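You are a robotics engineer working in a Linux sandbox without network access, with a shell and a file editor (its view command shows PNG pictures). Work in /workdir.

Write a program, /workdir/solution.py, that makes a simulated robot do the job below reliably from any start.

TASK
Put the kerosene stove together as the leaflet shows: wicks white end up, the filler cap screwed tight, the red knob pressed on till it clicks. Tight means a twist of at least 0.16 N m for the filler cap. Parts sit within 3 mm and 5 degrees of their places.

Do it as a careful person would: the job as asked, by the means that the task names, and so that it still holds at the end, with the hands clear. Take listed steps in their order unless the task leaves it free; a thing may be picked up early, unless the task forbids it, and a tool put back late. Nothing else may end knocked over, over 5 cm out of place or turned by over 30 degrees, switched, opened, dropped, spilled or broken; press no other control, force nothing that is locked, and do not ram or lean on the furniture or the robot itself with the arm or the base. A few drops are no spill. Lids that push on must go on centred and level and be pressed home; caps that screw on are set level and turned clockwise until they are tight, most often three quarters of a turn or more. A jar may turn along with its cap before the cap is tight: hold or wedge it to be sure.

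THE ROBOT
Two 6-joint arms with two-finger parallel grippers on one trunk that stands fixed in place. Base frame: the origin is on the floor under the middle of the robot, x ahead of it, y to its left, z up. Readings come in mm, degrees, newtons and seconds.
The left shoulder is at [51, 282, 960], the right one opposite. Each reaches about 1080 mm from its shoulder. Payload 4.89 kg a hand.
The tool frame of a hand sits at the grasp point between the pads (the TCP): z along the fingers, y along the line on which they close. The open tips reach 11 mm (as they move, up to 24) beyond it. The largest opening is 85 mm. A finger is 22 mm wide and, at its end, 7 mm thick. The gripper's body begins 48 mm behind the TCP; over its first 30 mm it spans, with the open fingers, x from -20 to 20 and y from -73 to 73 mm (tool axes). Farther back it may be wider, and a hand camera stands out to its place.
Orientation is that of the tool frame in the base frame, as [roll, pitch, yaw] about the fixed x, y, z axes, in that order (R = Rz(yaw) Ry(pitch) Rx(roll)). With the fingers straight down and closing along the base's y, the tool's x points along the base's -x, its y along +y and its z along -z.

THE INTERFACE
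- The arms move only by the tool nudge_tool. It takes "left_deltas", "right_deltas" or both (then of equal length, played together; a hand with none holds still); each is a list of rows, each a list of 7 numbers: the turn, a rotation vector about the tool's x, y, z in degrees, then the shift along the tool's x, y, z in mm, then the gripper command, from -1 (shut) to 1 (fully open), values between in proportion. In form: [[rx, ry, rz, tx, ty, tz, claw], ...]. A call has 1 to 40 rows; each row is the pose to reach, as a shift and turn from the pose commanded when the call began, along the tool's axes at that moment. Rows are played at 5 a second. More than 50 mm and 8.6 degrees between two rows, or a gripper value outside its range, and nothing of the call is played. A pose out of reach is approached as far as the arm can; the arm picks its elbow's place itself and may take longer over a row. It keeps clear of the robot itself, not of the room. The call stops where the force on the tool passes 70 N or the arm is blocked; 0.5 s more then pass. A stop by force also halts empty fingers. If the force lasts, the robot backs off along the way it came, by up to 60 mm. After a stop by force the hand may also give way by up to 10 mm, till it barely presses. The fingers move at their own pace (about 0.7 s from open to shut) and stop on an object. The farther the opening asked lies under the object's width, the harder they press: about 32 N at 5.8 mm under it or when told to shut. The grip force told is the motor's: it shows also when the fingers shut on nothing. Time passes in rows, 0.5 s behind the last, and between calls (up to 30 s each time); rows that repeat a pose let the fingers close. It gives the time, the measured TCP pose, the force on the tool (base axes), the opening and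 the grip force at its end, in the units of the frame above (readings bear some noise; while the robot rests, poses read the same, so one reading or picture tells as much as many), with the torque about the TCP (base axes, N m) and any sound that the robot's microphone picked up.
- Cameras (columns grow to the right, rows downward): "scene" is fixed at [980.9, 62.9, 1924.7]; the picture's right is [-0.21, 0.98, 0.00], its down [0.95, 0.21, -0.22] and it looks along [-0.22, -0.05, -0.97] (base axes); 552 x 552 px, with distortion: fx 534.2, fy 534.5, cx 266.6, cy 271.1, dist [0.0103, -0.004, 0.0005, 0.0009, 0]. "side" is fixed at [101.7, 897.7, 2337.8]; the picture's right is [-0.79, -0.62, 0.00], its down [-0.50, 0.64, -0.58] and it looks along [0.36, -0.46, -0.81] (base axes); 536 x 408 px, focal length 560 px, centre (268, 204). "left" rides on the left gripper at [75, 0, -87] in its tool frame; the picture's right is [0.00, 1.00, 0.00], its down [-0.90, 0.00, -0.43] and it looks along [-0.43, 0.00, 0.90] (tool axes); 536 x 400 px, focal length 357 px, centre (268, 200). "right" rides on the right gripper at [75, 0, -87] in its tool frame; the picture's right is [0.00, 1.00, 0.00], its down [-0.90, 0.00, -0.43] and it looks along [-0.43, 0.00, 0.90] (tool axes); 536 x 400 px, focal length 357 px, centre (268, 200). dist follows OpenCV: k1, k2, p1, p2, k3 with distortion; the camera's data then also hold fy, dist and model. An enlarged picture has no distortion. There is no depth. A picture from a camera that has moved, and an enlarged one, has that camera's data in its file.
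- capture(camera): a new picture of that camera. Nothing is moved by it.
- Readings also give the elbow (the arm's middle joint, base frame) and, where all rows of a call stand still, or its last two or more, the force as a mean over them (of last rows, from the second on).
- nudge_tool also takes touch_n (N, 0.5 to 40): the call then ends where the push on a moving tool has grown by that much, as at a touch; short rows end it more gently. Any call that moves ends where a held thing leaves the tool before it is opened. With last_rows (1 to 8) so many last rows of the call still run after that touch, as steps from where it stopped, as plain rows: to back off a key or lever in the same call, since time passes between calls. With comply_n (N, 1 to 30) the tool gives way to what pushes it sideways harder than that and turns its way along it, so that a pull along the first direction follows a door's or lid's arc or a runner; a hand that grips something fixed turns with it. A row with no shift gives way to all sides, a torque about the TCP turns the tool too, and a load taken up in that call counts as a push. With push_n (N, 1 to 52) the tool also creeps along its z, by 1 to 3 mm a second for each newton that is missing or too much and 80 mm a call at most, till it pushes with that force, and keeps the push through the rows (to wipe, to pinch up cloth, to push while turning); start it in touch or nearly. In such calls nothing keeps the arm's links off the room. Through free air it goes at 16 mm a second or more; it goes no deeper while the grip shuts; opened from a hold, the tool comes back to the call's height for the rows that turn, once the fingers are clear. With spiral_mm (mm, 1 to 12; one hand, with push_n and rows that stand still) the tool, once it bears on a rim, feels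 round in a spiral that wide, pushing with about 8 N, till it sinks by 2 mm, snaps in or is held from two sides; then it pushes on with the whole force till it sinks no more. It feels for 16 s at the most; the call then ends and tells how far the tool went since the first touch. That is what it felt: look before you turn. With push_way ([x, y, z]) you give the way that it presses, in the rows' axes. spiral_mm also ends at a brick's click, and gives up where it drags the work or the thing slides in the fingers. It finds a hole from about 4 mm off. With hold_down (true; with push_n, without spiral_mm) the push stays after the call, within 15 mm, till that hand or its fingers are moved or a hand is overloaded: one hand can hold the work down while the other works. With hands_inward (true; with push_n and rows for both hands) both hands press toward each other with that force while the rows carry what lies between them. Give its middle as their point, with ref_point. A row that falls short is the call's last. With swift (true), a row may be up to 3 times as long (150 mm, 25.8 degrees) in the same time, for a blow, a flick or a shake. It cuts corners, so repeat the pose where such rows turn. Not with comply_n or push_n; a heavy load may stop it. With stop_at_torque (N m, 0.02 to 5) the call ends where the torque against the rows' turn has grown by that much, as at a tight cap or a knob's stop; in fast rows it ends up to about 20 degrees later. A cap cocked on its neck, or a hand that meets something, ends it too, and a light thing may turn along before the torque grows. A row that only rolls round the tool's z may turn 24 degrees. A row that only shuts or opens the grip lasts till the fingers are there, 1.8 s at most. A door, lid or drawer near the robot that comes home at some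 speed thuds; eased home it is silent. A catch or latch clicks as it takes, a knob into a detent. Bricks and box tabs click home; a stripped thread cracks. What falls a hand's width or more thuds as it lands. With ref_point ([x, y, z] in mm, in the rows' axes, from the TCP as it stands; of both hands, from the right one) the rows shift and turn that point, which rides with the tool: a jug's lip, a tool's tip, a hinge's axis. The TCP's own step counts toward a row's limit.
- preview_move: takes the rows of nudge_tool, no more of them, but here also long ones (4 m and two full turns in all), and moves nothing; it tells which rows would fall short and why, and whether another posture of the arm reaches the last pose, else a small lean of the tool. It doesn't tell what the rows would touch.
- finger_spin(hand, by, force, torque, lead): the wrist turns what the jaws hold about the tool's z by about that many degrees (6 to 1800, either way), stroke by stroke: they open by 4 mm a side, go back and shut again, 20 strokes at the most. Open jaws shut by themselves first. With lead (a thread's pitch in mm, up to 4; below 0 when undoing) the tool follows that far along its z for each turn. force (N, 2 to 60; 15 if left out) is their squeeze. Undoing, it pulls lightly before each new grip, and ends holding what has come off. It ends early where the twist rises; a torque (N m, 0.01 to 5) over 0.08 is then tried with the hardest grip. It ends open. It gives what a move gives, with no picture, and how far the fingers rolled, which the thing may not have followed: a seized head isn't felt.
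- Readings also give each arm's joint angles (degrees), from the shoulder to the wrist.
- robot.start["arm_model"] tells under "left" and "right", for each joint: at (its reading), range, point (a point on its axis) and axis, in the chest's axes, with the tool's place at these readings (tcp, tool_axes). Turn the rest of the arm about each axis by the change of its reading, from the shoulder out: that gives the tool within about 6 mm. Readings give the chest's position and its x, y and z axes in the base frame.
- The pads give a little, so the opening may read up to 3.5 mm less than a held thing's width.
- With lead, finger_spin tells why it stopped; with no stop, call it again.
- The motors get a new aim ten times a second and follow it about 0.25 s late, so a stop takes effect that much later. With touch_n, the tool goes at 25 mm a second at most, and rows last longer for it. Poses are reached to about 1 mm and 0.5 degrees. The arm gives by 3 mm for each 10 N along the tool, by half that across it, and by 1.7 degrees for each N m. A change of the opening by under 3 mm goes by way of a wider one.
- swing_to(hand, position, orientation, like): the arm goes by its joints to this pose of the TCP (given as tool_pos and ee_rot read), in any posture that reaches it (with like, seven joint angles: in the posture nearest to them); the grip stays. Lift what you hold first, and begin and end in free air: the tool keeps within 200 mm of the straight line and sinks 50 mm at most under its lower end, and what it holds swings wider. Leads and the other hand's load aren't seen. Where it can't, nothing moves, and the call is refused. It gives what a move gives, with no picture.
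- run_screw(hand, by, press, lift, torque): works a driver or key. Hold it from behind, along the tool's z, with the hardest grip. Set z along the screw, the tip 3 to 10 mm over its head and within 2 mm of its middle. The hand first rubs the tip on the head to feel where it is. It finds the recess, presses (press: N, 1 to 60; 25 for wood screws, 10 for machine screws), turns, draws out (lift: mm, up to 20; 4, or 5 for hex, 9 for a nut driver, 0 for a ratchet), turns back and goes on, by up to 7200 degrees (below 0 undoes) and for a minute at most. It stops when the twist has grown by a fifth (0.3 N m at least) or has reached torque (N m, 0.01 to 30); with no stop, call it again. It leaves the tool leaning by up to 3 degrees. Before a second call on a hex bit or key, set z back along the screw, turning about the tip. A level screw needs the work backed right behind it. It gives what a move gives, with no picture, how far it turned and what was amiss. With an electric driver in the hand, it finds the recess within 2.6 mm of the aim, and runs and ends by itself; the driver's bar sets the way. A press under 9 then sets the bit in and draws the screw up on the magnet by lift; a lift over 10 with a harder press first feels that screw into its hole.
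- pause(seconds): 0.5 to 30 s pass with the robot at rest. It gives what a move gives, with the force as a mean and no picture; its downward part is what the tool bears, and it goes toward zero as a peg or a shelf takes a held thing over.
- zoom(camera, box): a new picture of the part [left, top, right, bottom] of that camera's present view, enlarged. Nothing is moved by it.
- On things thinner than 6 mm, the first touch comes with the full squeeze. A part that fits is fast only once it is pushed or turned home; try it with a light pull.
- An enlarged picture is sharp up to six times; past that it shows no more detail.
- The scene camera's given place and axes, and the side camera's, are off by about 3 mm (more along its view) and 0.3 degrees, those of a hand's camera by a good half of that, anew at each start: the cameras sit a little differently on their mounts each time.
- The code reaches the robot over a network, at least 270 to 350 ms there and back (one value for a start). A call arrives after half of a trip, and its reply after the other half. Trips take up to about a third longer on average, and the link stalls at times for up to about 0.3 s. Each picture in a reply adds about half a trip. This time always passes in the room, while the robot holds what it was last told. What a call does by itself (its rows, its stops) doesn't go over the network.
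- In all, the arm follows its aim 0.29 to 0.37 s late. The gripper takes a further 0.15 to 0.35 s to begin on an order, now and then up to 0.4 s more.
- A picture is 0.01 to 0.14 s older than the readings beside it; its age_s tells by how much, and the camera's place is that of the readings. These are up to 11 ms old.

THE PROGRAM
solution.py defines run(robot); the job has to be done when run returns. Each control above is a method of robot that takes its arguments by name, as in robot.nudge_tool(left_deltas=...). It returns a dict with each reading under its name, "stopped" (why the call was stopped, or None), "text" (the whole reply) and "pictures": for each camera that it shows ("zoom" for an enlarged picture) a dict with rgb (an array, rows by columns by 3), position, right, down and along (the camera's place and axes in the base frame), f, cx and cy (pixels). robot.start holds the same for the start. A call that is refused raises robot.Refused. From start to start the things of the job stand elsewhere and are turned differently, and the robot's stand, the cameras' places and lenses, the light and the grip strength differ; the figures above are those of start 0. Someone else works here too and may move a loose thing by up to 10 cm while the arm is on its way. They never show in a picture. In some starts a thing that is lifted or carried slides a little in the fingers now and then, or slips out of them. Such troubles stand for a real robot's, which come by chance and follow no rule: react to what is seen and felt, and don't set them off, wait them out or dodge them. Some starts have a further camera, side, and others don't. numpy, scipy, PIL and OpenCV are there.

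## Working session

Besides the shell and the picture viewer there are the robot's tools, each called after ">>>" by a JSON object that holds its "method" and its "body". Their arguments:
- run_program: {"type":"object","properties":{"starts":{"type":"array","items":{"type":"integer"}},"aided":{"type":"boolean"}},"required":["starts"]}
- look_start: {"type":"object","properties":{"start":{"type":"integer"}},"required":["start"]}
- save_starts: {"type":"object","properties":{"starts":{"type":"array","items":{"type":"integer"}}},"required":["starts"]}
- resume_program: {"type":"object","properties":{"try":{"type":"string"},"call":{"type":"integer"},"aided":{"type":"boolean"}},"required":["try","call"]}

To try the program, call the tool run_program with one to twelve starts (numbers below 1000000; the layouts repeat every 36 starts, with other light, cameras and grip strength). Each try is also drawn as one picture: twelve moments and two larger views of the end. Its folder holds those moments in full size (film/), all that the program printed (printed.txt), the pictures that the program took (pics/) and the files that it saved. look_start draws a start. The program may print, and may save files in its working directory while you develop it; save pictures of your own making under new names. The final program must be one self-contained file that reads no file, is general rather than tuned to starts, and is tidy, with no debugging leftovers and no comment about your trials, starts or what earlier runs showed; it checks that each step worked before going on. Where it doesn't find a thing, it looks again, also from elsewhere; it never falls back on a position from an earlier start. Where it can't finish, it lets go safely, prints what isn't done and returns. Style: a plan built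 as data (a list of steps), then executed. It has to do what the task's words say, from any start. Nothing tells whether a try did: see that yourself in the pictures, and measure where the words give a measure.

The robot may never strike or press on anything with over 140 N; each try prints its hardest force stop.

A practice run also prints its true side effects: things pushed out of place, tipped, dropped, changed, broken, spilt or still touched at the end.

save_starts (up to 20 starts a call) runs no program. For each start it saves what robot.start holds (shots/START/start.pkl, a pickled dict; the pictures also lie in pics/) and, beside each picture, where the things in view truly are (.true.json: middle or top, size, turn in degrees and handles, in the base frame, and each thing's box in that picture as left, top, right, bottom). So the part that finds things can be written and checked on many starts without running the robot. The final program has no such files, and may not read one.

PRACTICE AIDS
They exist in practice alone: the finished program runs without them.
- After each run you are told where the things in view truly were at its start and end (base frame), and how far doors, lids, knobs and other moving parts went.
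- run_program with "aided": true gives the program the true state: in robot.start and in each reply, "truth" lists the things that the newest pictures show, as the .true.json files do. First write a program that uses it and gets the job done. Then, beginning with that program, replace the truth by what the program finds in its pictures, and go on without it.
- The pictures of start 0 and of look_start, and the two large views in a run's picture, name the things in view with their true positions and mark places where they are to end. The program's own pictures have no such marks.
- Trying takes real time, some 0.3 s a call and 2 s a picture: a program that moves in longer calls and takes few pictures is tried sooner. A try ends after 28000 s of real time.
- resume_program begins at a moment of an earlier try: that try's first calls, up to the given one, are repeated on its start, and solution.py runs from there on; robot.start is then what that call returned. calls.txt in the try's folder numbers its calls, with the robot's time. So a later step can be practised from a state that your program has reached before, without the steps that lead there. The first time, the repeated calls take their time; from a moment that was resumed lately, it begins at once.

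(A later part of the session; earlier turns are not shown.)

```bash
cd /workdir; cat src/p4_bench.py
```

```text
# ------------------------------------------------------------------------- knowing what is where

class Bench:
    """The arms and the things on the table: getting about among them, and seeing where they are."""
    LOOSE = (TANK, SHIELD, RING, WICK_BLOCK, POST_BLOCK, KNOB, CAP, SPREADER, OUTER, INNER)
    STORES = {WICK_BLOCK: (WICK, WICK_STORE), POST_BLOCK: (POST, POST_STORE)}

    def __init__(self, robot):
        self.robot = robot
        self.arms = [Arm(robot, 'left'), Arm(robot, 'right')]
        self.whole_scene = View(robot.start['pictures']['scene'])
        self.edge, self.scene_error, self.doubted = None, np.zeros(3), set()
        self.things = [Thing(kind) for kind in self.LOOSE]
        self.tank = self.things[0]
        for block in self.things[:]:
            kind, places = self.STORES.get(block.kind, (None, []))
            self.things += [Thing(kind, standing(place), block) for place in places]

    def other(self, arm):
        return self.arms[arm is self.arms[0]]

    def nearest_arm(self, point):
        return min(self.arms, key=lambda arm: flat(point - arm.base))

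    def placed(self, but=None):
        """The things whose place is known and that are not in a hand."""
        return [thing for thing in self.things if thing.known
                and not any(each.held or each is but for each in filter(None, (thing, thing.on)))]

    def seat_pose(self, seat):
        return self.tank.pose @ standing(seat.place)

    # -- getting about

    def travel(self, arm, goal, gap=None):
        """Goes up and across until it is over the goal, high over all that stands near the way."""
        other, start, gap = self.other(arm), arm.aim, gap or arm.gap
        count = 2 + int(max(strides(start, goal, 30), abs(heading_of(goal) - heading_of(start)) / 7))
        way = [between(start, goal, share) for share in np.linspace(0, 1, count)]
        hand = line(ORIGIN, -240 * UP, 3)
        room = cdist(np.vstack([pose(hand) for pose in way[count // 2:]])[:, :2], other.pose(hand)[:, :2]).min()
        if not other.load and (room < 175 or arm.side * (goal.p[1] - other.pose.p[1]) < 100):
            self.park(other)
        points = np.vstack(hand_points(round(arm.opening if arm.load else max(gap, arm.gap))))
        if arm.load:
            points = np.vstack([points, arm.load.place(arm.load.kind.points())])
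        clutter = Clutter(self.placed())
        level = max(pose.p[2] + clutter.headroom(pose(points), 120) for pose in way)
        if any(thing.lost for thing in self.things):
            level = max(level, TABLE + 280)
        way = [arm.raised(pose, level) for pose in way]
        if any(clutter.headroom(pose(points), 6) > 11 for pose in way[2:-2]):
            raise Trouble(f'the {arm.name} hand does not reach high enough')
        if way[0].p[2] > start.p[2] + 2:
            arm.go(way[0], step=30, rest=0)
        arm.go(*way[1:], gap=gap, step=32 if arm.load else 48)

    def descend(self, arm, goal):
        """Comes down slowly, ready to stop at a touch."""
        if np.linalg.norm(goal.p - arm.aim.p) > 1:
            arm.go(goal, step=5, touch_n=4)

    def park(self, arm):
        if flat(arm.aim.p - arm.parking().p) > 20:
            self.travel(arm, arm.parking())

    def clear_hands(self):
        for arm in self.arms:
            self.park(arm)

    def watch(self, arm):
        """Takes the idle hand to where its camera sees the stove from the side, clear of the other."""
        other = self.other(arm)
        busy = np.vstack([other.pose(np.vstack(hand_points(round(other.opening)))), other.wrist_points(other.pose)])
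        busy = np.vstack([busy + z * UP for z in (0, -60, -120)])
        for distance in range(450, 800, 50):
            axes = tool_axes(-60 * arm.side, 33)
            goal = Pose(self.tank.pose.p + 150 * UP - axes @ CAMERA_MOUNT([0, 0, distance]), axes)
            if cdist(busy, goal(hand_points(85)[0])).min() > 50:
                break
        if np.linalg.norm(arm.aim.p - goal.p) > 25:
            self.travel(arm, goal, gap=85)
        self.confirm(self.tank, [self.look(arm, self.tank.points())])

    # -- taking pictures

    def look(self, arm, points=None):
        view = arm.look(points)
        view.hide(self.other(arm).bodies())
        return view

    def look_down(self, points, offset=0, tilt=-15):
        """A picture of these points, taken from high up by the nearer hand."""
        middle = points.mean(0)
        arm, inward = self.nearest_arm(middle), 50 * np.sign(middle[1]) * (abs(middle[1]) > 350)
        self.travel(arm, arm.viewpoint(middle, 380, offset + inward, tilt), gap=85)
        return self.look(arm, points)

    def look_from_afar(self, points=None):
        """A picture from the fixed camera, enlarged to these points if any are given."""
        self.clear_hands()
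        box = None if points is None else zoom_box(self.whole_scene.project(points), self.whole_scene.size, 6)
        view = View(photograph(self.robot, 'scene', box))
        view.told = view.told.shifted(-self.scene_error)
        return view

    # -- measuring

    def match(self, thing, views):
        others = [other for other in self.things
                  if other.known and other is not thing and flat(other.pose.p - thing.pose.p) < 400]
        return Match(thing.kind, views, others)

    def measure(self, thing, views, reach=12, needed=0.45):
        """Notes where exactly a thing is. Tells whether it was seen."""
        match, pose = self.match(thing, views), thing.pose
        if thing.held:
            pose = match.fit_free(pose, thing.on.pose([0, 0, 15]), thing.on.pose)
        elif thing.on is self.tank:
            pose = match.fit_free(pose, pose.p)
        elif thing.on:
            pose = match.fit_stored(pose)
        elif thing.stands:
            pose = match.fit_standing(on_table(pose), reach)
        else:
            pose = match.fit_free(pose, thing.middle)
        seen = match.support(pose) > needed
        if seen:
            thing.note(pose, thing.on)
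        return seen

    def confirm(self, thing, views):
        if not self.measure(thing, views):
            thing.lost = not thing.held
            raise Trouble(f'the {thing.kind.name} is not where it was expected')

    def check_neighbours(self, target, view):
        """Makes sure that nothing near the target has been moved, as far as the picture shows."""
        for thing in self.placed(but=target.on or target):
            if thing.stands and thing not in self.doubted and thing.room(target.pose.p) < 220:
                match = self.match(thing, [view])
                if match.extent(thing.pose) > 30 and match.support(match.fit_standing(thing.pose, 9)) < 0.35:
                    self.doubted.add(thing)
                    raise Trouble(f'the {thing.kind.name} seems to have been moved')

    def calibrate(self, arm):
        """Finds how the hand's camera sits on its mount, from several views of the tank."""
        first, matches, poses = not any(each.calibrated for each in self.arms), [], []
        self.park(self.other(arm))
        for height, *stand in ((100, 300, 0, 0), (100, 215, -50, 0), (100, 195, 0, 25), (100, 215, 50, 0),
                               (150, 450, -60 * arm.side - bearing(self.tank.pose.p - arm.base), 33)):
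            self.travel(arm, arm.viewpoint(self.tank.pose.p + height * UP, *stand), gap=85)
            match = self.match(self.tank, [self.look(arm, self.tank.pose(circle(124, 100)))])
            pose = match.fit_standing(poses[0] if poses else self.tank.pose, 9 if poses else 27)
            poses.append(match.refine(pose, (3, 3, 3, 0.5, 0.5, 2), pose.p + 100 * UP))
            matches.append(match)
            if match.support(poses[-1]) < 0.5:
                self.tank.lost = True
                raise Trouble('the tank is not where it was expected')
        start, amounts = on_table(poses[0]), np.zeros(9)

        def apply(x):
            arm.mount_error = Pose(3 * x[:3], rotation(0.3 * x[3:6]))
            return moved(start, np.array([*(10 * x[6:8]), 0, 0, 0, 2 * x[8]]), start.p)

        for reach in (1.0, 0.8, 0.6):
            sightings = [seen for match, pose in zip(matches, poses) for seen in match.sightings(pose, reach)]
            amounts = least_squares(lambda x: np.append(Match.misses(apply(x), sightings), 0.7 * x),
                                    amounts, loss='soft_l1' if reach == 1 else 'cauchy', f_scale=0.4).x
            poses = [apply(amounts)] * len(matches)
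        if min(match.support(poses[0]) for match in matches) < 0.6:
            arm.mount_error = Pose(ORIGIN)
            raise Trouble('the views of the tank do not agree')
        arm.calibrated = True
        if first:
            self.scene_error = self.tank.pose.p - poses[0].p
            for thing in self.placed():
                if thing.on is None:
                    thing.place = thing.place.shifted(-self.scene_error)
        self.tank.place = poses[0]

    def calibrate_cameras(self):
        for arm in self.arms:
            if not arm.calibrated:
                self.calibrate(arm)

    # -- finding

    def is_at(self, thing, on, place, look):
        """Tells whether the views that look gives show a thing at that place, and notes it if so."""
        before = thing.on, thing.place
        thing.on, thing.place, thing.lost = on, place, False
        if not self.measure(thing, look(thing.points()), needed=0.55):
            thing.on, thing.place, thing.lost = *before, True
        return not thing.lost

    def survey(self):
        """Checks in the fixed camera all that should stand on the table, and seeks what is missing."""
        def look(points):
            return [self.look_from_afar(np.vstack([points - 15, points + 15]))]

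        survey = Survey(self.look_from_afar())
        self.edge = survey.edge
        loose = [thing for thing in self.things if thing.kind in self.LOOSE and (thing.lost or thing.stands)]
        for thing in loose:
            if not thing.lost:
                self.is_at(thing, None, thing.place, look)
        for thing in loose:
            others = [other for other in self.placed() if other.on is None]
            for pose in survey.guesses(thing.kind, others) if thing.lost else ():
                if self.is_at(thing, None, self.as_before(thing, pose), look):
                    break
        for thing in self.things:
            if thing.lost:
                self.seek(thing)

    def as_before(self, thing, pose):
        """A pose found from afar, turned as the thing was before where its looks do not tell."""
        if thing.place is None:
            return pose
        if any(other.kind is SHIELD and other.on is thing for other in self.things):
            return standing(pose.p, thing.place.yaw)
        if thing.kind.symmetry == 180 and abs(wrap(pose.yaw - thing.place.yaw)) > 90:
            return pose @ standing(ORIGIN, 180)
        return pose

    def close_views(self, points):
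        stands = ((0, -15), (-45, 10), (45, 10)) if all(arm.calibrated for arm in self.arms) else ((0, -15),)
        return [self.look_down(np.vstack([points - 25, points + 25]), *stand) for stand in stands]

    def seek(self, thing):
        """Finds a lost thing: where it came from, on its seat, or else however and wherever it lies."""
        def unaware(points):
            thing.lost = True
            views = self.close_views(points)
            thing.lost = False
            return views

        near = thing.pose.p if thing.place else np.array([self.edge + 250, 0, TABLE])
        places = [thing.source] if thing.source else []
        if thing.place and (thing.on or thing.stands):
            places.append((thing.on, thing.place))
        if thing.seat and flat(self.seat_pose(thing.seat).p - near) < 60:
            places.append((self.tank, standing(thing.seat.place)))
        if any(self.is_at(thing, on, place, unaware) for on, place in places):
            return
        tiles = [np.array([x, y, TABLE]) for x in np.arange(self.edge + 55, 1200, TILE) for y in np.arange(-600, 601, TILE)]
        tiles.sort(key=lambda tile: flat(tile - near))
        rounds = [(self.look_from_afar, tiles[:9]), (self.look_down, tiles[:9]), (self.look_from_afar, tiles[9:25]),
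                  (self.look_from_afar, tiles[25:]), (self.look_down, tiles[9:25])]
        for look, some in rounds:
            leads = sorted((self.lead(thing, look, tile) for tile in some), key=lambda lead: -lead[0])
            if any(score > 0.3 and self.follow(thing, pose, eye) for score, pose, eye in leads[:3]):
                return
        raise Missing(f'the {thing.kind.name} is not found')

    def lead(self, thing, look, tile):
        """What looks most like a thing in this tile of the table: its score, its pose and the eye."""
        kind, reach = thing.kind, TILE / 2 + thing.kind.size
        view = look(tile + np.vstack([circle(1.3 * reach, z) for z in (0, 90)]))
        match, eye, step = Match(kind, [view]), view.camera.p, np.clip(np.degrees(4 / kind.size), 3, 15)
        alike = [other for other in self.placed() if abs(other.kind.radius - kind.radius) < 2.5]
        best = (0.0, None, eye)
        for place in (tile, tile + 75 * UP):
            motions = lattice(x=(TILE / 2 + 4, 2), y=(TILE / 2 + 4, 2))
            for other in alike:
                motions = motions[~other.covers(eye, eye + 1.5 * (place + motions[:, :3] - eye), 3)]
            poses = [standing(place, yaw) for yaw in np.arange(0, kind.symmetry or 1, step)]
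            if not kind.symmetry:
                poses += [kind.lying(place, heading) for heading in np.arange(0, 180, step)]
            pose = match.search(poses, motions, place, 1.2)
            best = max(best, (match.merit(pose, 1.2), pose, eye), key=lambda lead: lead[0])
        return best

    def follow(self, thing, pose, eye):
        """Tells whether a lead, which may be off along the ray from its eye, is the thing itself."""
        kind, middle = thing.kind, pose(thing.kind.middle)
        ray = (middle - eye) / (middle - eye)[2]
        poses = [pose.shifted(z * ray) for z in np.arange(0, 130, 15.0) + TABLE - pose(kind.points())[:, 2].min()]
        views = self.close_views(np.vstack([each(kind.points()) for each in (poses[0], poses[-1])]))
        pitches = (0, -20, 20, -40, 40, -60, 60) if lies(pose) else (0,)
        match = Match(kind, views, [other for other in self.placed() if flat(other.pose.p - middle) < 400])
        pose = match.roam([kind.turned(each, rotation(pitch * pose.R[:, 1])) for each in poses for pitch in pitches])
        pose = match.right_way_round(pose)
        if match.support(pose) < 0.6 or pose(kind.points())[:, 2].min() < TABLE - 4:
            return False
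        thing.on, thing.place, thing.lost = None, pose, False
        return True
```

```bash
cd /workdir; cat src/p5_job.py; cat dev/hook.py dev/inject.py dev/ed.py dev/msg.sh dev/lt.sh
```

```text
# -------------------------------------------------------------------------------------- the job

@dataclass(frozen=True, eq=False)
class Seat:
    """Where a part belongs on the tank."""
    kind: Kind
    place: np.ndarray           # of its foot, in the tank's frame
    entry: float                # how much higher its foot meets the seat's edge
    fasten: Callable            # brings it home from there, and tells whether it got there


class Job(Bench):
    TRIES = 7

    def attempt(self, step):
        """Does a step; after each trouble it looks at the table anew and goes on from there."""
        self.doubted.clear()
        for tries in range(self.TRIES):
            try:
                if tries:
                    self.empty_hands()
                    self.survey()
                step.action(self, *step.arguments)
                return True
            except (Trouble, Missing, self.robot.Refused) as trouble:
                print(f'{step.title}: {trouble}')
                if isinstance(trouble, Missing):
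                    break
        return False

    def empty_hands(self):
        """Puts what is held back where it came from."""
        for arm in self.arms:
            if arm.load is self.tank:
                self.set_down(arm)
            elif arm.load:
                self.put(arm, *arm.load.source)

    def give_up(self):
        for action in (self.empty_hands, self.empty_hands, self.clear_hands):
            try:
                action()
            except (Trouble, self.robot.Refused) as trouble:
                print(f'letting go: {trouble}')

    # -- taking things up and putting them down

    def plan_grasp(self, thing, goal, tilts, lift, arms=None):
        """The arm, tool pose and tilt that suit both a thing's place and its goal, or None."""
        kind, grip, best = thing.kind, thing.kind.grip, (np.inf, None)
        clutter, at_goal = Clutter(self.placed()), Clutter(self.placed(but=thing))
        for arm in arms or self.arms:
            for tilt, hold in holds(thing, tilts):
                cost, frames = 0.3 * abs(tilt) + 0.02 * flat(thing.pose.p - arm.base), equals(kind, thing.pose)
                if cost > best[0]:
                    break
                if kind is TANK:
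                    carry = goal @ thing.pose.inverse()
                    frames = [frame for frame in frames
                              if clutter.best_tool(arm, [carry @ frame], hold, grip.release, thing, lift)[1]]
                else:
                    above = max(thing.pose.p[2] + lift - goal.p[2], 0)
                    cost += at_goal.best_tool(arm, equals(kind, goal), hold, grip.release, thing, above)[0]
                more, tool = clutter.best_tool(arm, frames, hold, grip.approach, thing, min(lift, 130))
                if cost + more < best[0]:
                    best = cost + more, (arm, tool, tilt)
        return best[1] if best[0] < 130 else None

    def grasp(self, thing, goal, tilts, lift):
        """Looks at a thing from above and from close by, then grips it. Gives the arm that holds it."""
        kind, grip = thing.kind, thing.kind.grip
        plan = self.plan_grasp(thing, goal, tilts, lift)
        if plan is None:
            raise Trouble(f'there is no way to grip the {kind.name}')
        arm, tool, tilt = plan
        hover = (max(kind.height - grip.tips, 0) + 22) * way_off(thing.pose)
        self.travel(arm, tool.shifted(hover), gap=grip.approach)
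        for _ in range(2):
            low = arm.aim.p[2] < tool.p[2] + hover[2] + 10
            view = self.look(arm)
            for each in filter(None, (thing.on, thing)):
                if self.match(each, [view]).extent(each.pose) > 20 or (low and each is thing):
                    self.confirm(each, [view])
            self.check_neighbours(thing, view)
            tool = (self.plan_grasp(thing, goal, [tilt], lift, [arm]) or plan)[1]
            if abs(heading_of(tool) - heading_of(arm.aim)) > 12 or flat(tool.p + hover - arm.aim.p) > 15:
                self.travel(arm, tool.shifted(hover))
            self.descend(arm, tool.shifted(hover))
            if low:
                break
        stopped = arm.move(tool.shifted(hover - 12 * unit(hover)), tool, step=5, touch_n=4)
        if stopped and np.linalg.norm(arm.pose.p - tool.p) > (4 if lies(thing.pose) else 2):
            arm.go(tool.shifted(hover), step=12)
            raise Trouble(f'the fingers met something above the {kind.name}')
        if kind in RODS and lies(thing.pose) and (stopped or arm.rise(-6, step=1, rest=0, touch_n=2)):
            arm.rise(arm.force[2] / 3)
        seen = arm.pose.inverse() @ thing.pose
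        arm.move(gap=0, rest=2)
        if not -2 < arm.opening - grip.width < 3 + 0.05 * abs(tilt):
            arm.move(gap=grip.approach, rest=2)
            arm.go(tool.shifted(hover), step=12)
            raise Trouble(f'the fingers did not close on the {kind.name}')
        pinch = (tool.inverse() @ thing.pose).p[1]
        arm.load, thing.source = thing, (thing.on, thing.place)
        thing.on, thing.place = arm, Pose(np.array([seen.p[0], pinch, seen.p[2]]), seen.R)
        return arm

    def draw_out(self, arm):
        """Lifts what was just gripped clear of the hole that it may stand in."""
        arm.go(arm.aim.shifted(32 * UP), step=6, rest=0)

    def tool_for(self, arm, pose, lift):
        """The best tool pose that has the held part in that pose."""
        thing = arm.load
        tool = Clutter(self.placed()).best_tool(arm, equals(thing.kind, pose), thing.place.inverse(),
                                                thing.kind.grip.release, thing, lift)[1]
        if tool is None:
            raise Trouble(f'the place for the {thing.kind.name} is out of reach')
        return tool

    def height_over(self, arm, pose):
        return arm.load.pose.p[2] - pose.p[2]

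    def lower(self, arm, pose, force=3.0):
        """Down until the held part bears on something. Tells how high over that pose it is then."""
        if not arm.rise(-self.height_over(arm, pose) - 9, step=1.5, rest=0, touch_n=force):
            raise Trouble(f'the {arm.load.kind.name} meets nothing to stand on')
        return self.height_over(arm, pose)

    def enter(self, arm, pose, rest=2.5):
        """Lowers the held part into or onto its fit, feeling round for it if it stands on the rim."""
        if any(self.lower(arm, pose, 4) < rest for _ in range(2)):
            return True
        arm.move(rest=3, push_n=8, spiral_mm=4, push_way=[float(v) for v in arm.aim.R.T @ -UP])
        return self.lower(arm, pose, 4) < rest

    def let_go(self, arm, on, place):
        """Opens the fingers and draws them off the thing, which is now at that place."""
        thing = arm.release()
        thing.on, thing.place, grip = on, place, thing.kind.grip
        arm.aim = Pose(arm.pose.p, arm.aim.R)
        arm.move(gap=grip.release, rest=2)
        arm.go(arm.aim.shifted((thing.kind.height - grip.tips + 25) * way_off(thing.pose)), step=12)

    def set_down(self, arm):
        """Sets the held thing on the table under it."""
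        arm.rise(TABLE - arm.load.pose.p[2] - 8, step=3, rest=0, touch_n=3)
        self.let_go(arm, None, on_table(arm.load.pose))

    def put(self, arm, on, place):
        """Carries the held part to a place and leaves it there."""
        thing, pose = arm.load, on.pose @ place if on else place
        above = (30 if on else 12) * UP
        tool = self.tool_for(arm, pose, 10).shifted(above)
        goal = tool @ thing.place
        self.travel(arm, tool)
        self.measure(thing, [self.look(arm, thing.points())])
        self.descend(arm, goal @ thing.place.inverse())
        if on and thing.kind in RODS:
            self.enter(arm, pose)
        else:
            self.lower(arm, pose)
        self.let_go(arm, on, place)

    def free_places(self, thing):
        """The places for a thing that leave room for the fingers; if it stands, those it can be slid to."""
        radius, start = thing.kind.size, on_table(thing.pose).p
        places = start + lattice(x=(200, 8), y=(200, 8))[:, :3] * (1 if thing.stands else 2)
        free = places[:, 0] > min(self.edge + radius + 8, start[0] - 1 if thing.stands else np.inf)
        free &= np.abs(places[:, 1]) < max(abs(start[1]) + 1, 480 - radius)
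        ways = start + np.linspace(0, 1, 12)[:, None, None] * (places - start)
        for other in self.placed(but=thing):
            if other.on is None and thing.stands:
                now = other.room(start) - 1
                free &= other.room(places) > min(radius + 32, now)
                free &= (other.room(ways) > min(radius + 12, now)).all(0)
            elif other.on is None:
                free &= other.room(places) > radius + 20
        return places[free]

    def rearrange(self, thing):
        """Takes a part that is too far, too crowded or lies too awkwardly for its grip to a better place."""
        kind, places = thing.kind, self.free_places(thing)
        base = self.nearest_arm(thing.pose.p).base
        room = np.min([other.room(places) for other in self.placed(but=thing) if other.on is None], 0)
        cost = (np.maximum(flat(places - base), 880) + 0.3 * flat(places - thing.pose.p)
                - np.minimum(room - kind.size, 70))
        for place in places[np.argsort(cost)[:200:40]]:
            goals = [standing(place, thing.pose.yaw)] if kind not in RODS or thing.stands else []
            if not thing.stands and not kind.symmetry:
                goals += [kind.lying(place, heading) for heading in (150, -150, 120, -120)]
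            for goal in goals:
                lift = 10 if thing.stands else 60
                if self.plan_grasp(thing, goal, ALL_TILTS, lift):
                    arm = self.grasp(thing, goal, ALL_TILTS, lift)
                    arm.go(arm.aim.shifted(10 * UP), step=6, rest=0)
                    self.put(arm, None, goal)
                    return
        raise Trouble(f'there is no way to grip the {kind.name}')

    def bring_tank(self):
        """Moves and turns the tank, if need be, so that both hands reach it well."""
        def strain(places):
            return sum(np.maximum(flat(places - arm.base) - 865, 0) ** 2 for arm in self.arms) ** 0.5

        def neck_reach(pose):
            return min(flat(pose(NECK) - arm.base) for arm in self.arms)

        if not any(arm.calibrated for arm in self.arms):
            self.calibrate(self.nearest_arm(self.tank.pose.p))
        capped = any(thing.kind is CAP and thing.on is self.tank for thing in self.things)
        for _ in range(3):
            pose, places = self.tank.pose, self.free_places(self.tank)
            place = places[(strain(places) + 0.1 * flat(places - pose.p)).argmin()]
            if strain(pose.p) - strain(place) < 20 or strain(pose.p) < 35:
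                place = pose.p
            goals = [standing(place, pose.yaw + turn) for turn in sorted(range(-170, 180, 10), key=abs)]
            goal = next((goal for goal in goals if capped or neck_reach(goal) < 875), goals[0])
            if goal is goals[0] and place is pose.p:
                return
            if not self.plan_grasp(self.tank, goal, TANK.grip.tilts, 10):
                goal = goals[0] if place is not pose.p else pose.towards(goal, 0.5)
            self.slide_tank(goal)

    def slide_tank(self, goal):
        """Carries the tank to another place, just clear of the table."""
        arm = self.grasp(self.tank, goal, TANK.grip.tilts, 10)
        end = (goal @ self.tank.pose.inverse() @ arm.aim).shifted(12 * UP)
        arm.go(arm.aim.shifted(12 * UP), step=3)
        arm.go(end, step=8)
        arm.rise(-12, step=2)
        self.let_go(arm, None, goal)
        self.confirm(self.tank, [self.look(arm)])

    # -- fitting a part

    def hover_heights(self, seat):
        """The heights over its seat at which a held part is lined up."""
        if seat.kind in (OUTER, SHIELD):
            inside = self.seat_pose(seat)(np.vstack([circle(r, 0) for r in (1, 25, seat.kind.radius - 5)]))
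            return [Clutter(self.placed()).headroom(inside, 2), seat.entry + 9]
        return [seat.entry + 12]

    def pick(self, seat):
        """Takes up a part for this seat. Gives the arm that holds it."""
        kind, goal = seat.kind, self.seat_pose(seat)
        stock = ([thing for thing in self.things if thing.seat is seat]
                 or [thing for thing in self.things if thing.kind is kind and thing.seat is None])
        stock.sort(key=lambda thing: thing.pose.p[0] + 0.3 * abs(thing.pose.p[1]))
        level = goal.p[2] + max(self.hover_heights(seat)[0], 50)
        for _ in range(3):
            for thing in stock:
                if self.plan_grasp(thing, goal, kind.grip.tilts, level - thing.pose.p[2]):
                    arm = self.grasp(thing, goal, kind.grip.tilts, level - thing.pose.p[2])
                    thing.seat = seat
                    self.draw_out(arm)
                    return arm
            self.rearrange(stock[0])
        raise Trouble(f'there is no way to grip the {kind.name}')

    def both_views(self, arm, thing):
        """Pictures of a part and its seat from the working hand and from the side, agreeing on the tank."""
        seat = thing.seat
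        points = np.vstack([thing.points(), self.seat_pose(seat)(circle(32, seat.entry))])
        own, side = (self.match(self.tank, [self.look(each, points)]) for each in (arm, self.other(arm)))
        tank = own.refine(self.tank.pose, (1, 1, 0, 0, 0, 0.2), self.tank.pose.p, (1.5, 0.8))
        if own.support(tank) > 0.5:
            self.tank.place = tank
        elif own.extent(tank) > 60:
            self.confirm(self.tank, own.views + side.views)
        seen = side.refine(self.tank.pose, (1, 1, 0.5, 0, 0, 0), self.tank.pose.p, (1.5, 0.8))
        if side.support(seen) > 0.5:
            side.views[0].told = side.views[0].told.shifted(self.tank.pose.p - seen.p)
        return own.views + side.views

    def tool_over(self, arm, height):
        """The tool pose near the present one that has the held part upright and that high over its seat."""
        thing = arm.load
        frames, hold = equals(thing.kind, self.seat_pose(thing.seat)), thing.place.inverse()
        if thing.kind.symmetry:
            tool = min((frame @ hold for frame in frames), key=lambda tool: -np.trace(tool.R.T @ arm.pose.R))
        else:
            tool = standing(frames[0].p, thing.pose.yaw) @ hold
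        return tool.shifted(height * UP)

    def align(self, arm, height):
        """Brings the held part, as the cameras see it, straight over its seat."""
        thing, seat = arm.load, arm.load.seat

        def askew():
            part, goal = thing.pose, self.seat_pose(seat)
            twist = abs(wrap(4 * (part.yaw - goal.yaw))) / 2 if seat.kind.symmetry else 0
            return max(flat(part.p - goal.p), 0.6 * part.lean, twist)

        for _ in range(4):
            self.confirm(thing, self.both_views(arm, thing))
            error = askew()
            for _ in range(3):
                if askew() > (0.55 if height < seat.entry + 20 else 1.5):
                    arm.correct(self.tool_over(arm, height))
            if error < 3:
                return
        raise Trouble(f'the {thing.kind.name} does not stay still in the hand')

    def rest_on(self, arm, pose):
        return any(self.lower(arm, pose, force) < 2 for force in (3, 2))

    def click_on(self, arm, pose):
        """Presses the knob down its spindle until it snaps."""
        self.lower(arm, pose)
        for _ in range(12):
            if arm.hears('snap', 'click'):
                return True
            if arm.force[2] > 22:
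                break
            arm.rise(-2.5, step=2.5, rest=1)
        return False

    def screw_on(self, arm, pose):
        """Sets the cap on its neck and turns it until it is tight. A cap that binds early is undone."""
        if not self.enter(arm, pose, 7.5):
            return False
        tight = any(arm.spin(720, torque=0.25) for _ in range(4))
        if tight and self.height_over(arm, pose) < 1.5:
            return True
        arm.spin(-1440)
        arm.move(gap=0, rest=2)
        return False

    def mount(self, arm):
        """Carries the held part to its seat, brings it home there and lets it go."""
        seat = arm.load.seat
        heights = self.hover_heights(seat)
        self.travel(arm, self.tool_for(arm, self.seat_pose(seat), heights[0]).shifted(heights[0] * UP))
        self.watch(self.other(arm))
        for height in heights:
            self.descend(arm, self.tool_over(arm, height))
            self.align(arm, height)
        for _ in range(4):
            if seat.fasten(self, arm, self.seat_pose(seat)):
                self.let_go(arm, self.tank, standing(seat.place))
                return
            arm.aim = Pose(arm.pose.p, arm.aim.R)
            arm.rise(heights[-1] - self.height_over(arm, self.seat_pose(seat)), step=4)
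            self.align(arm, heights[-1])
        raise Trouble(f'the {seat.kind.name} does not go onto its seat')

    def sits(self, arm, thing):
        """Whether a part is seen to sit in its place."""
        seen = self.measure(thing, self.both_views(arm, thing))
        return seen and np.linalg.norm(thing.place.p - thing.seat.place) < 2.5 and thing.pose.lean < 3.5

    def fit(self, seat):
        """Takes a part, sets it on its seat, and checks that it sits there."""
        for thing in self.things:
            if thing.seat is seat and flat(thing.pose.p - self.seat_pose(seat).p) < 5 and thing.pose.lean < 10:
                arm = self.nearest_arm(thing.pose.p)
                thing.note(thing.pose, self.tank)
                self.travel(arm, arm.viewpoint(thing.pose.p, 170 + seat.kind.height, 0, 10), gap=85)
                self.watch(self.other(arm))
                if self.sits(arm, thing):
                    return
        arm = self.pick(seat)
        thing = arm.load
        self.mount(arm)
        if not self.sits(arm, thing):
            raise Trouble(f'the {seat.kind.name} does not sit right')


@dataclass(frozen=True)
class Step:
    title: str
    action: Callable
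    arguments: tuple = ()


def fitting(title, *seat):
    return Step(title, Job.fit, (Seat(*seat),))


PLAN = [
    Step('find the parts', Job.survey),
    Step('bring the tank within reach', Job.bring_tank),
    Step('calibrate the hand cameras', Job.calibrate_cameras),
    fitting('press the red knob on', KNOB, SPINDLE + 81.2 * UP, 12.3, Job.click_on),
    fitting('screw the filler cap on', CAP, NECK + 79.0 * UP, 10.3, Job.screw_on),
    Step('bring the tank within reach', Job.bring_tank),
    *(fitting(f'put wick {k + 1} in', WICK, hole + 85 * UP, 15.3, Job.enter) for k, hole in enumerate(WICK_HOLES)),
    fitting('set the inner chimney on', INNER, 100.3 * UP, 7.7, Job.rest_on),
    fitting('set the flame spreader on', SPREADER, 167.3 * UP, 8.0, Job.rest_on),
    fitting('set the outer chimney on', OUTER, 85.0 * UP, 15.3, Job.rest_on),
    fitting('set the heat shield on', SHIELD, 75.3 * UP, 10.0, Job.rest_on),
    *(fitting(f'put post {k + 1} in', POST, socket + 75.3 * UP, 30.0, Job.enter) for k, socket in enumerate(SOCKETS)),
    fitting('lay the pan support on', RING, 211.0 * UP, 10.0, Job.rest_on),
    Step('take the hands away', Job.clear_hands),
]


def run(robot):
    job = Job(robot)
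    for index, step in enumerate(PLAN):
        if not job.attempt(step):
            job.give_up()
            print('Not done: ' + '; '.join(rest.title for rest in PLAN[index:]))
            return
    print('The stove is put together.')


# ===== practice logging (not part of the final program) =====
import pickle, time, traceback, re
np.set_printoptions(suppress=True, precision=1, linewidth=200)
TXT = open('log.txt', 'w'); _print = print
def print(*a):
    _print(*a, file=TXT, flush=True)
    if not str(a[0]).startswith((' ', '==')) and not CTX.get('quiet'): _print(*[str(x)[:130] for x in a], f'#{len(LOG)}')
LOG = []; T0 = time.time(); CTX = {'step': '', 'calls': 0}
def _f(p): return f'[{p.p[0]:.1f} {p.p[1]:.1f} {p.p[2]:.1f} lean {p.lean:.1f} yaw {p.yaw:.1f}]'
def _extra(rep):
    extra = [l[:260] for l in rep['text'].split('\n') if l and not l.startswith(('left_', 'right_', 'time_s', 'chest', 'left joints', 'right joints'))]
    return re.sub(r'stopped in row (\d+) .{0,14} the force on the tool changed by as much as was asked[^|]*', r'TOUCH@\1', ' | '.join(extra))
class Spy:
    def __init__(self, robot): self.r = robot; self.start = robot.start; self.Refused = robot.Refused
    def __getattr__(self, name):
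        def call(**k):
            rep = getattr(self.r, name)(**k); CTX['calls'] += 1; CTX['truth'] = rep.get('truth')
            if name in ('nudge_tool', 'finger_spin'):
                h = k.get('hand') or ('left' if 'left_deltas' in k else 'right'); rows = k.get(h + '_deltas', [])
                g = {x: y for x, y in k.items() if not x.endswith('deltas') and x not in ('push_way', 'hand')}
                print(f"   {CTX['calls']}{h[0]} t{rep['time_s']:.0f} n{len(rows)} {np.array(rep[h + '_tool_pos'])} F{np.array(rep[h + '_force'])} g{rep[h + '_finger_gap']}/{rep[h + '_grip_force']:.0f} {g or ''} {_extra(rep)}")
            return rep
        return call
_vinit = View.__init__
def vinit(self, picture, arm=None):
    _vinit(self, picture, arm); self.id = len(LOG)
    ok, jpg = cv2.imencode('.png', self.rgb)
    LOG.append(dict(truth=CTX.get('truth'), step=CTX['step'], png=jpg, pic={k: v for k, v in picture.items() if k != 'rgb'}, arm=arm and arm.name, fits=[], cam=(self.camera.p, self.camera.R),
                    things=[(t.kind.name, t.pose.p, t.pose.R) for t in (CTX['job'].things if 'job' in CTX else []) if t.known], tool=arm and (arm.pose.p, arm.pose.R, arm.opening)))
View.__init__ = vinit
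_support = Match.support
def support(self, pose):
    s = _support(self, pose); n = 0
    for v in self.views:
        pix = np.vstack([np.zeros((0, 2))] + [t[2] for t in Match(self.kind, [v], self.others).traces(pose)]).astype('f4'); n += len(pix)
        LOG[v.id]['fits'].append(dict(kind=self.kind.name, p=pose.p, R=pose.R, s=s, views=[w.id for w in self.views], hidden=np.packbits(v.hidden), cam=(v.camera.p, v.camera.R), pix=pix))
    line = f'   see {self.kind.name} {[v.id for v in self.views]} {s:.2f}/{n} {_f(pose)}'
    if line != CTX.get('last'): print(line)
    CTX['last'] = line
    return s
Match.support = support
_guesses = Survey.guesses
def guesses(self, kind, others):
    r = _guesses(self, kind, others); print(f'   survey {kind.name}', [p.p[:2].astype(int).tolist() for p in r]); return r
Survey.guesses = guesses
def wrapm(name, after):
    f = getattr(Job, name)
    def g(self, *a, **k):
        r = f(self, *a, **k); after(self, r, *a, **k); return r
    setattr(Job, name, g)
wrapm('calibrate', lambda j, r, arm: print('  CAL', arm.name, arm.bias, arm.mount_error.p, rotation_vector(arm.mount_error.R).round(2).tolist(), _f(j.tank.pose), 'scene', j.scene_error))
wrapm('grasp', lambda j, r, t, *a, **k: print('  GRASP', t.kind.name, r.name, f'head {heading_of(r.pose):.0f} tilt {180-r.pose.lean:.0f} gap {r.opening} hold', t.place.p))
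wrapm('sits', lambda j, r, arm, t: print('  SITS', t.kind.name, r, t.pose.p - j.seat_pose(t.seat).p, f'lean {t.pose.lean:.1f}'))
wrapm('lead', lambda j, r, t, look, tile: print('  LEAD', len(LOG) - 1, tile[:2], f'{r[0]:.2f}', r[1] and _f(r[1])))
def _truth(t):
    c = [x for x in CTX.get('truth') or [] if t.kind.name in x['name']]
    if not c: return ''
    x = min(c, key=lambda x: np.linalg.norm(x['centre'] - t.middle)); return f"err {t.middle - x['centre']} tilt {x['tilt']}"
wrapm('seek', lambda j, r, t: print('found', t.kind.name, 'on', t.on and t.on.kind.name, t.middle.astype(int), f'lean {t.pose.lean:.0f} to {bearing(t.pose.R[:, 2]):.0f}', _truth(t)))
wrapm('put', lambda j, r, arm, on, place: print('put on', on and on.kind.name, _f(place)))
_measure = Job.measure
def measure(self, thing, views, *a, **k):
    arm = thing.held; b = thing.place
    r = _measure(self, thing, views, *a, **k)
    if arm:
        pv = b.inverse()([0, 0, 15]); d = thing.place(pv) - b(pv); w = rotation_vector(thing.place.R @ b.R.T)
        print('  HELD', thing.kind.name, r, 'slid', d, 'turn', w, 'BIG' * int(np.abs(d).max() > 2.5 or np.abs(w[:2]).max() > 4))
    return r
Job.measure = measure
_attempt = Job.attempt
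def attempt(self, step):
    CTX['step'] = step.title; CTX['job'] = self
    if CTX.get('dump'): pickle.dump(LOG, open('log.pkl', 'wb'))
    print(f'== {step.title} ({time.time() - T0:.0f}s real, call {CTX["calls"]})')
    return _attempt(self, step)
Job.attempt = attempt
_run = run
def run(robot):
    try:
        _run(Spy(robot))
    except Exception:
        _print(traceback.format_exc()[-1200:])
    pickle.dump(LOG, open('log.pkl', 'wb'))
    print(f'END {time.time() - T0:.0f}s real')

CTX['quiet'] = CTX['dump'] = True
CHANCE = {'wick': 0.75, 'post': 0.75}
def _run(robot):
    job = Job(robot); rng = np.random.default_rng(int(abs(robot.start['left_tool_pos'][0]) * 10) + SEED); done = set(); inner = robot.r
    class Dropper:
        def __getattr__(self, name): return getattr(inner, name)
        def nudge_tool(self, **k):
            for arm in job.arms:
                rows = k.get(arm.name + '_deltas'); t = arm.load
                if rows and t and t.seat and t not in done and flat(arm.aim.R @ rows[-1][3:6]) > 60:
                    done.add(t)
                    if rng.random() < CHANCE.get(t.kind.name, 0.75):
                        n = int(rng.integers(0, len(rows))); wide = (t.kind.grip.width + 6) / 42.5 - 1
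                        rows = rows[:n + 3] + [rows[min(n + 2, len(rows) - 1)]] * 3
                        rows = [r[:6] + [wide if i >= n else -1.0] for i, r in enumerate(rows)]
                        rows = (rows + [rows[-1][:6] + [-1.0]] * 5)[:40]
                        rep = dict(inner.nudge_tool(**{arm.name + '_deltas': rows})); print('DROP', t.kind.name, f'row {n}')
                        return rep
            return inner.nudge_tool(**k)
    robot.r = Dropper(); ok = bad = 0
    for index, step in enumerate(PLAN):
        if job.attempt(step): ok += 1; continue
        print('FAILED', step.title); _print('FAILED', step.title); bad += 1
        job.give_up()
        for t in job.things[1:]:
            if t.lost: job.things.remove(t)
        if index < 3 or job.tank.lost: return
    _print('steps', ok, 'failed', bad)
SEED = 0
"""usage: from ed import *; with ed('p4') as e: e(old, new)"""
import glob
class ed:
    def __init__(s, n): s.p = glob.glob(f'/workdir/src/{n}*.py')[0] if not n.endswith('.py') else n; s.s = open(s.p).read()
    def __enter__(s): return s
    def __exit__(s, t, *a):
        if t is None: open(s.p, 'w').write(s.s)
    def __call__(s, a, b):
        assert s.s.count(a) == 1, (s.s.count(a), a); s.s = s.s.replace(a, b)
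    def span(s, a, b, new):
        i = s.s.index(a); j = s.s.index(b, i) if b else len(s.s); s.s = s.s[:i] + new + s.s[j:]
#!/bin/bash
# compact messages of a run: msg.sh 22_5
r=$(printf "runs/%03d_start%s" $((10#${1%_*})) ${1#*_})
grep -v "^ " /workdir/$r/log.txt | grep -v "^DROP" | sed -E 's/^(put [wp]|set|lay|screw|press|bring|find|calib|take|check)[^:]*: /! /; s/ \([0-9]+s real, call ([0-9]+)\)/@\1/; s/^== (put|set|lay|screw|press) (the )?/\n=/; s/ slipped out of the fingers/ slip/; s/the //g; s/ on None//; s/ +/ /g' | uniq -c | sed -E 's/^ *1 //; s/^ +//' | tr '\n' '|' | sed 's/||*=/\n=/g' | grep '!\|FAIL\|END' | cut -c1-${2:-520}
#!/bin/bash
# lt.sh RUN_START from to   (e.g. 18_2)
r=${1%_*}; s=${1#*_}
sed -n "/$2/,/$3/p" /workdir/runs/$(printf %03d $r)_start$s/log.txt | sed -E "s/\{'touch_n': ([0-9.]+)\}/T\1/; s/ +/ /g; s/\[ /[/g" | uniq | cut -c1-${4:-220}
```

```bash
cd /workdir; grep -h "rolled" runs/019_start*/log.txt runs/022_start*/log.txt | cut -c1-330 | head -24; grep -n "rolled" runs/022_start16/calls.txt | head; ls runs | tr '\n' ' '
```

```text
   73l t242 n0 [849.2  56.2 847.8] F[1.1 0.6 0.2] g41.7/0 {'by': 720, 'force': 20, 'torque': 0.25, 'lead': 1.5} fingers rolled: 720.0 | strokes: 6
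   74l t282 n0 [848.8  55.8 845.9] F[ 0.2 -0.4  0.2] g41.7/0 {'by': 720, 'force': 20, 'torque': 0.25, 'lead': 1.5} fingers rolled: 342.0 | strokes: 5 | stopped: the twist at the wrist rose to the torque asked for
   77l t251 n0 [882.4 148.7 848.1] F[-0.1  0.3 -0.1] g43.8/0 {'by': 720, 'force': 20, 'torque': 0.25, 'lead': 1.5} fingers rolled: 720.0 | strokes: 6
   78l t290 n0 [882.6 148.6 847.4] F[-0.5 -0.5  0.5] g43.8/0 {'by': 720, 'force': 20, 'torque': 0.25, 'lead': 1.5} fingers rolled: 352.0 | strokes: 5 | stopped: the twist at the wrist rose to the torque asked for
   79l t240 n0 [796.1 126.1 851.6] F[-0.2 -0.6  0.4] g43.1/0 {'by': 720, 'force': 20, 'torque': 0.25, 'lead': 1.5} fingers rolled: 720.0 | strokes: 6
   80l t278 n0 [796.1 126.5 849.5] F[-0.4 -0.7 -0.6] g43.1/0 {'by': 720, 'force': 20, 'torque': 0.25, 'lead': 1.5} fingers rolled: 404.0 | strokes: 5 | stopped: the twist at the wrist rose to the torque asked for
   77r t227 n0 [847.2 -41.3 846.6] F[ 0.  -0.1 -0.4] g42.8/0 {'by': 720, 'force': 20, 'torque': 0.25, 'lead': 1.5} fingers rolled: 720.0 | strokes: 5
   78r t265 n0 [847.6 -40.7 844.3] F[0.5 0.3 0.3] g42.8/0 {'by': 720, 'force': 20, 'torque': 0.25, 'lead': 1.5} fingers rolled: 324.0 | strokes: 4 | stopped: the twist at the wrist rose to the torque asked for
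   86l t252 n0 [865.4  93.6 849. ] F[ 0.  -0.3 -0.1] g43.0/0 {'by': 720, 'force': 20, 'torque': 0.25, 'lead': 1.5} fingers rolled: 720.0 | strokes: 6
   87l t294 n0 [865.4  93.8 847.6] F[0.1 0.1 0.1] g42.6/0 {'by': 720, 'force': 20, 'torque': 0.25, 'lead': 1.5} fingers rolled: 383.0 | strokes: 5 | stopped: the twist at the wrist rose to the torque asked for
   94l t266 n0 [864.2 103.7 849.6] F[ 0.3  0.  -0.4] g42.1/0 {'by': 720, 'force': 20, 'torque': 0.25, 'lead': 1.5} fingers rolled: 720.0 | strokes: 5
   95l t314 n0 [864.5 103.8 848.4] F[ 0.5  0.8 -0.1] g42.1/0 {'by': 720, 'force': 20, 'torque': 0.25, 'lead': 1.5} fingers rolled: 325.0 | strokes: 5 | stopped: the twist at the wrist rose to the torque asked for
   72l t226 n0 [793.  107.  848.8] F[-0.2  0.3  0.3] g43.2/0 {'by': 720, 'force': 20, 'torque': 0.25, 'lead': 1.5} fingers rolled: 720.0 | strokes: 6
   73l t265 n0 [793.4 107.  848.3] F[-0.2 -0.4 -0.6] g42.7/0 {'by': 720, 'force': 20, 'torque': 0.25, 'lead': 1.5} fingers rolled: 347.0 | strokes: 5 | stopped: the twist at the wrist rose to the torque asked for
   123l t321 n0 [810.6 195.2 848.6] F[ 0.   0.3 -1. ] g43.8/0 {'by': 720, 'force': 20, 'torque': 0.25, 'lead': 1.5} fingers rolled: 720.0 | strokes: 6
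   124l t359 n0 [811.1 194.8 848.2] F[-0.1  0.5  0.3] g43.8/0 {'by': 720, 'force': 20, 'torque': 0.25, 'lead': 1.5} fingers rolled: 369.0 | strokes: 5 | stopped: the twist at the wrist rose to the torque asked for
   91l t264 n0 [815.2 105.2 847.6] F[-0.3  0.6 -0.7] g42.4/0 {'by': 720, 'force': 20, 'torque': 0.25, 'lead': 1.5} fingers rolled: 720.0 | strokes: 6
   92l t304 n0 [815.2 105.2 845.9] F[-0.6  0.2  0.9] g42.4/0 {'by': 720, 'force': 20, 'torque': 0.25, 'lead': 1.5} fingers rolled: 365.0 | strokes: 5 | stopped: the twist at the wrist rose to the torque asked for
   76l t243 n0 [869.1 127.1 847. ] F[-0.2  0.1  0. ] g44.0/0 {'by': 720, 'force': 20, 'torque': 0.25, 'lead': 1.5} fingers rolled: 720.0 | strokes: 5
   77l t289 n0 [869.1 127.4 845.2] F[0.3 0.6 0.6] g44.0/0 {'by': 720, 'force': 20, 'torque': 0.25, 'lead': 1.5} fingers rolled: 393.0 | strokes: 5 | stopped: the twist at the wrist rose to the torque asked for
   69l t230 n0 [856.5 189.5 847.7] F[-0.1  0.7  0.7] g43.3/0 {'by': 720, 'force': 20, 'torque': 0.25, 'lead': 1.5} fingers rolled: 720.0 | strokes: 6
   70l t269 n0 [856.5 189.1 845.9] F[-0.1  1.   0.6] g43.3/0 {'by': 720, 'force': 20, 'torque': 0.25, 'lead': 1.5} fingers rolled: 331.0 | strokes: 5 | stopped: the twist at the wrist rose to the torque asked for
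   117l t274 n0 [857.9 136.1 849.5] F[ 0.   0.  -0.4] g43.0/0 {'by': 720, 'force': 20, 'lead': 1.5, 'torque': 0.25} fingers rolled: 720.0 | strokes: 6
   118l t313 n0 [858.2 135.8 848.1] F[0.9 0.2 0.1] g42.8/0 {'by': 720, 'force': 20, 'lead': 1.5, 'torque': 0.25} fingers rolled: 371.0 | strokes: 5 | stopped: the twist at the wrist rose to the torque asked for
002_start0 003_start0 004_start0 005_start0 006_start0 007_start0 008_start0 009_start0 010_start0 011_start0 012_start0 013_start0 014_start0 015_start0 016_start0 017_start0 018_start1 018_start2 018_start3 018_start4 019_start10 019_start11 019_start12 019_start13 019_start14 019_start15 019_start4 019_start5 019_start6 019_start7 019_start8 019_start9 020_start11 020_start14 020_start15 020_start2 021_start0 021_start1 021_start16 021_start17 021_start18 021_start19 021_start2 021_start3 021_start9 022_start14 022_start16 022_start5 022_start7 
```

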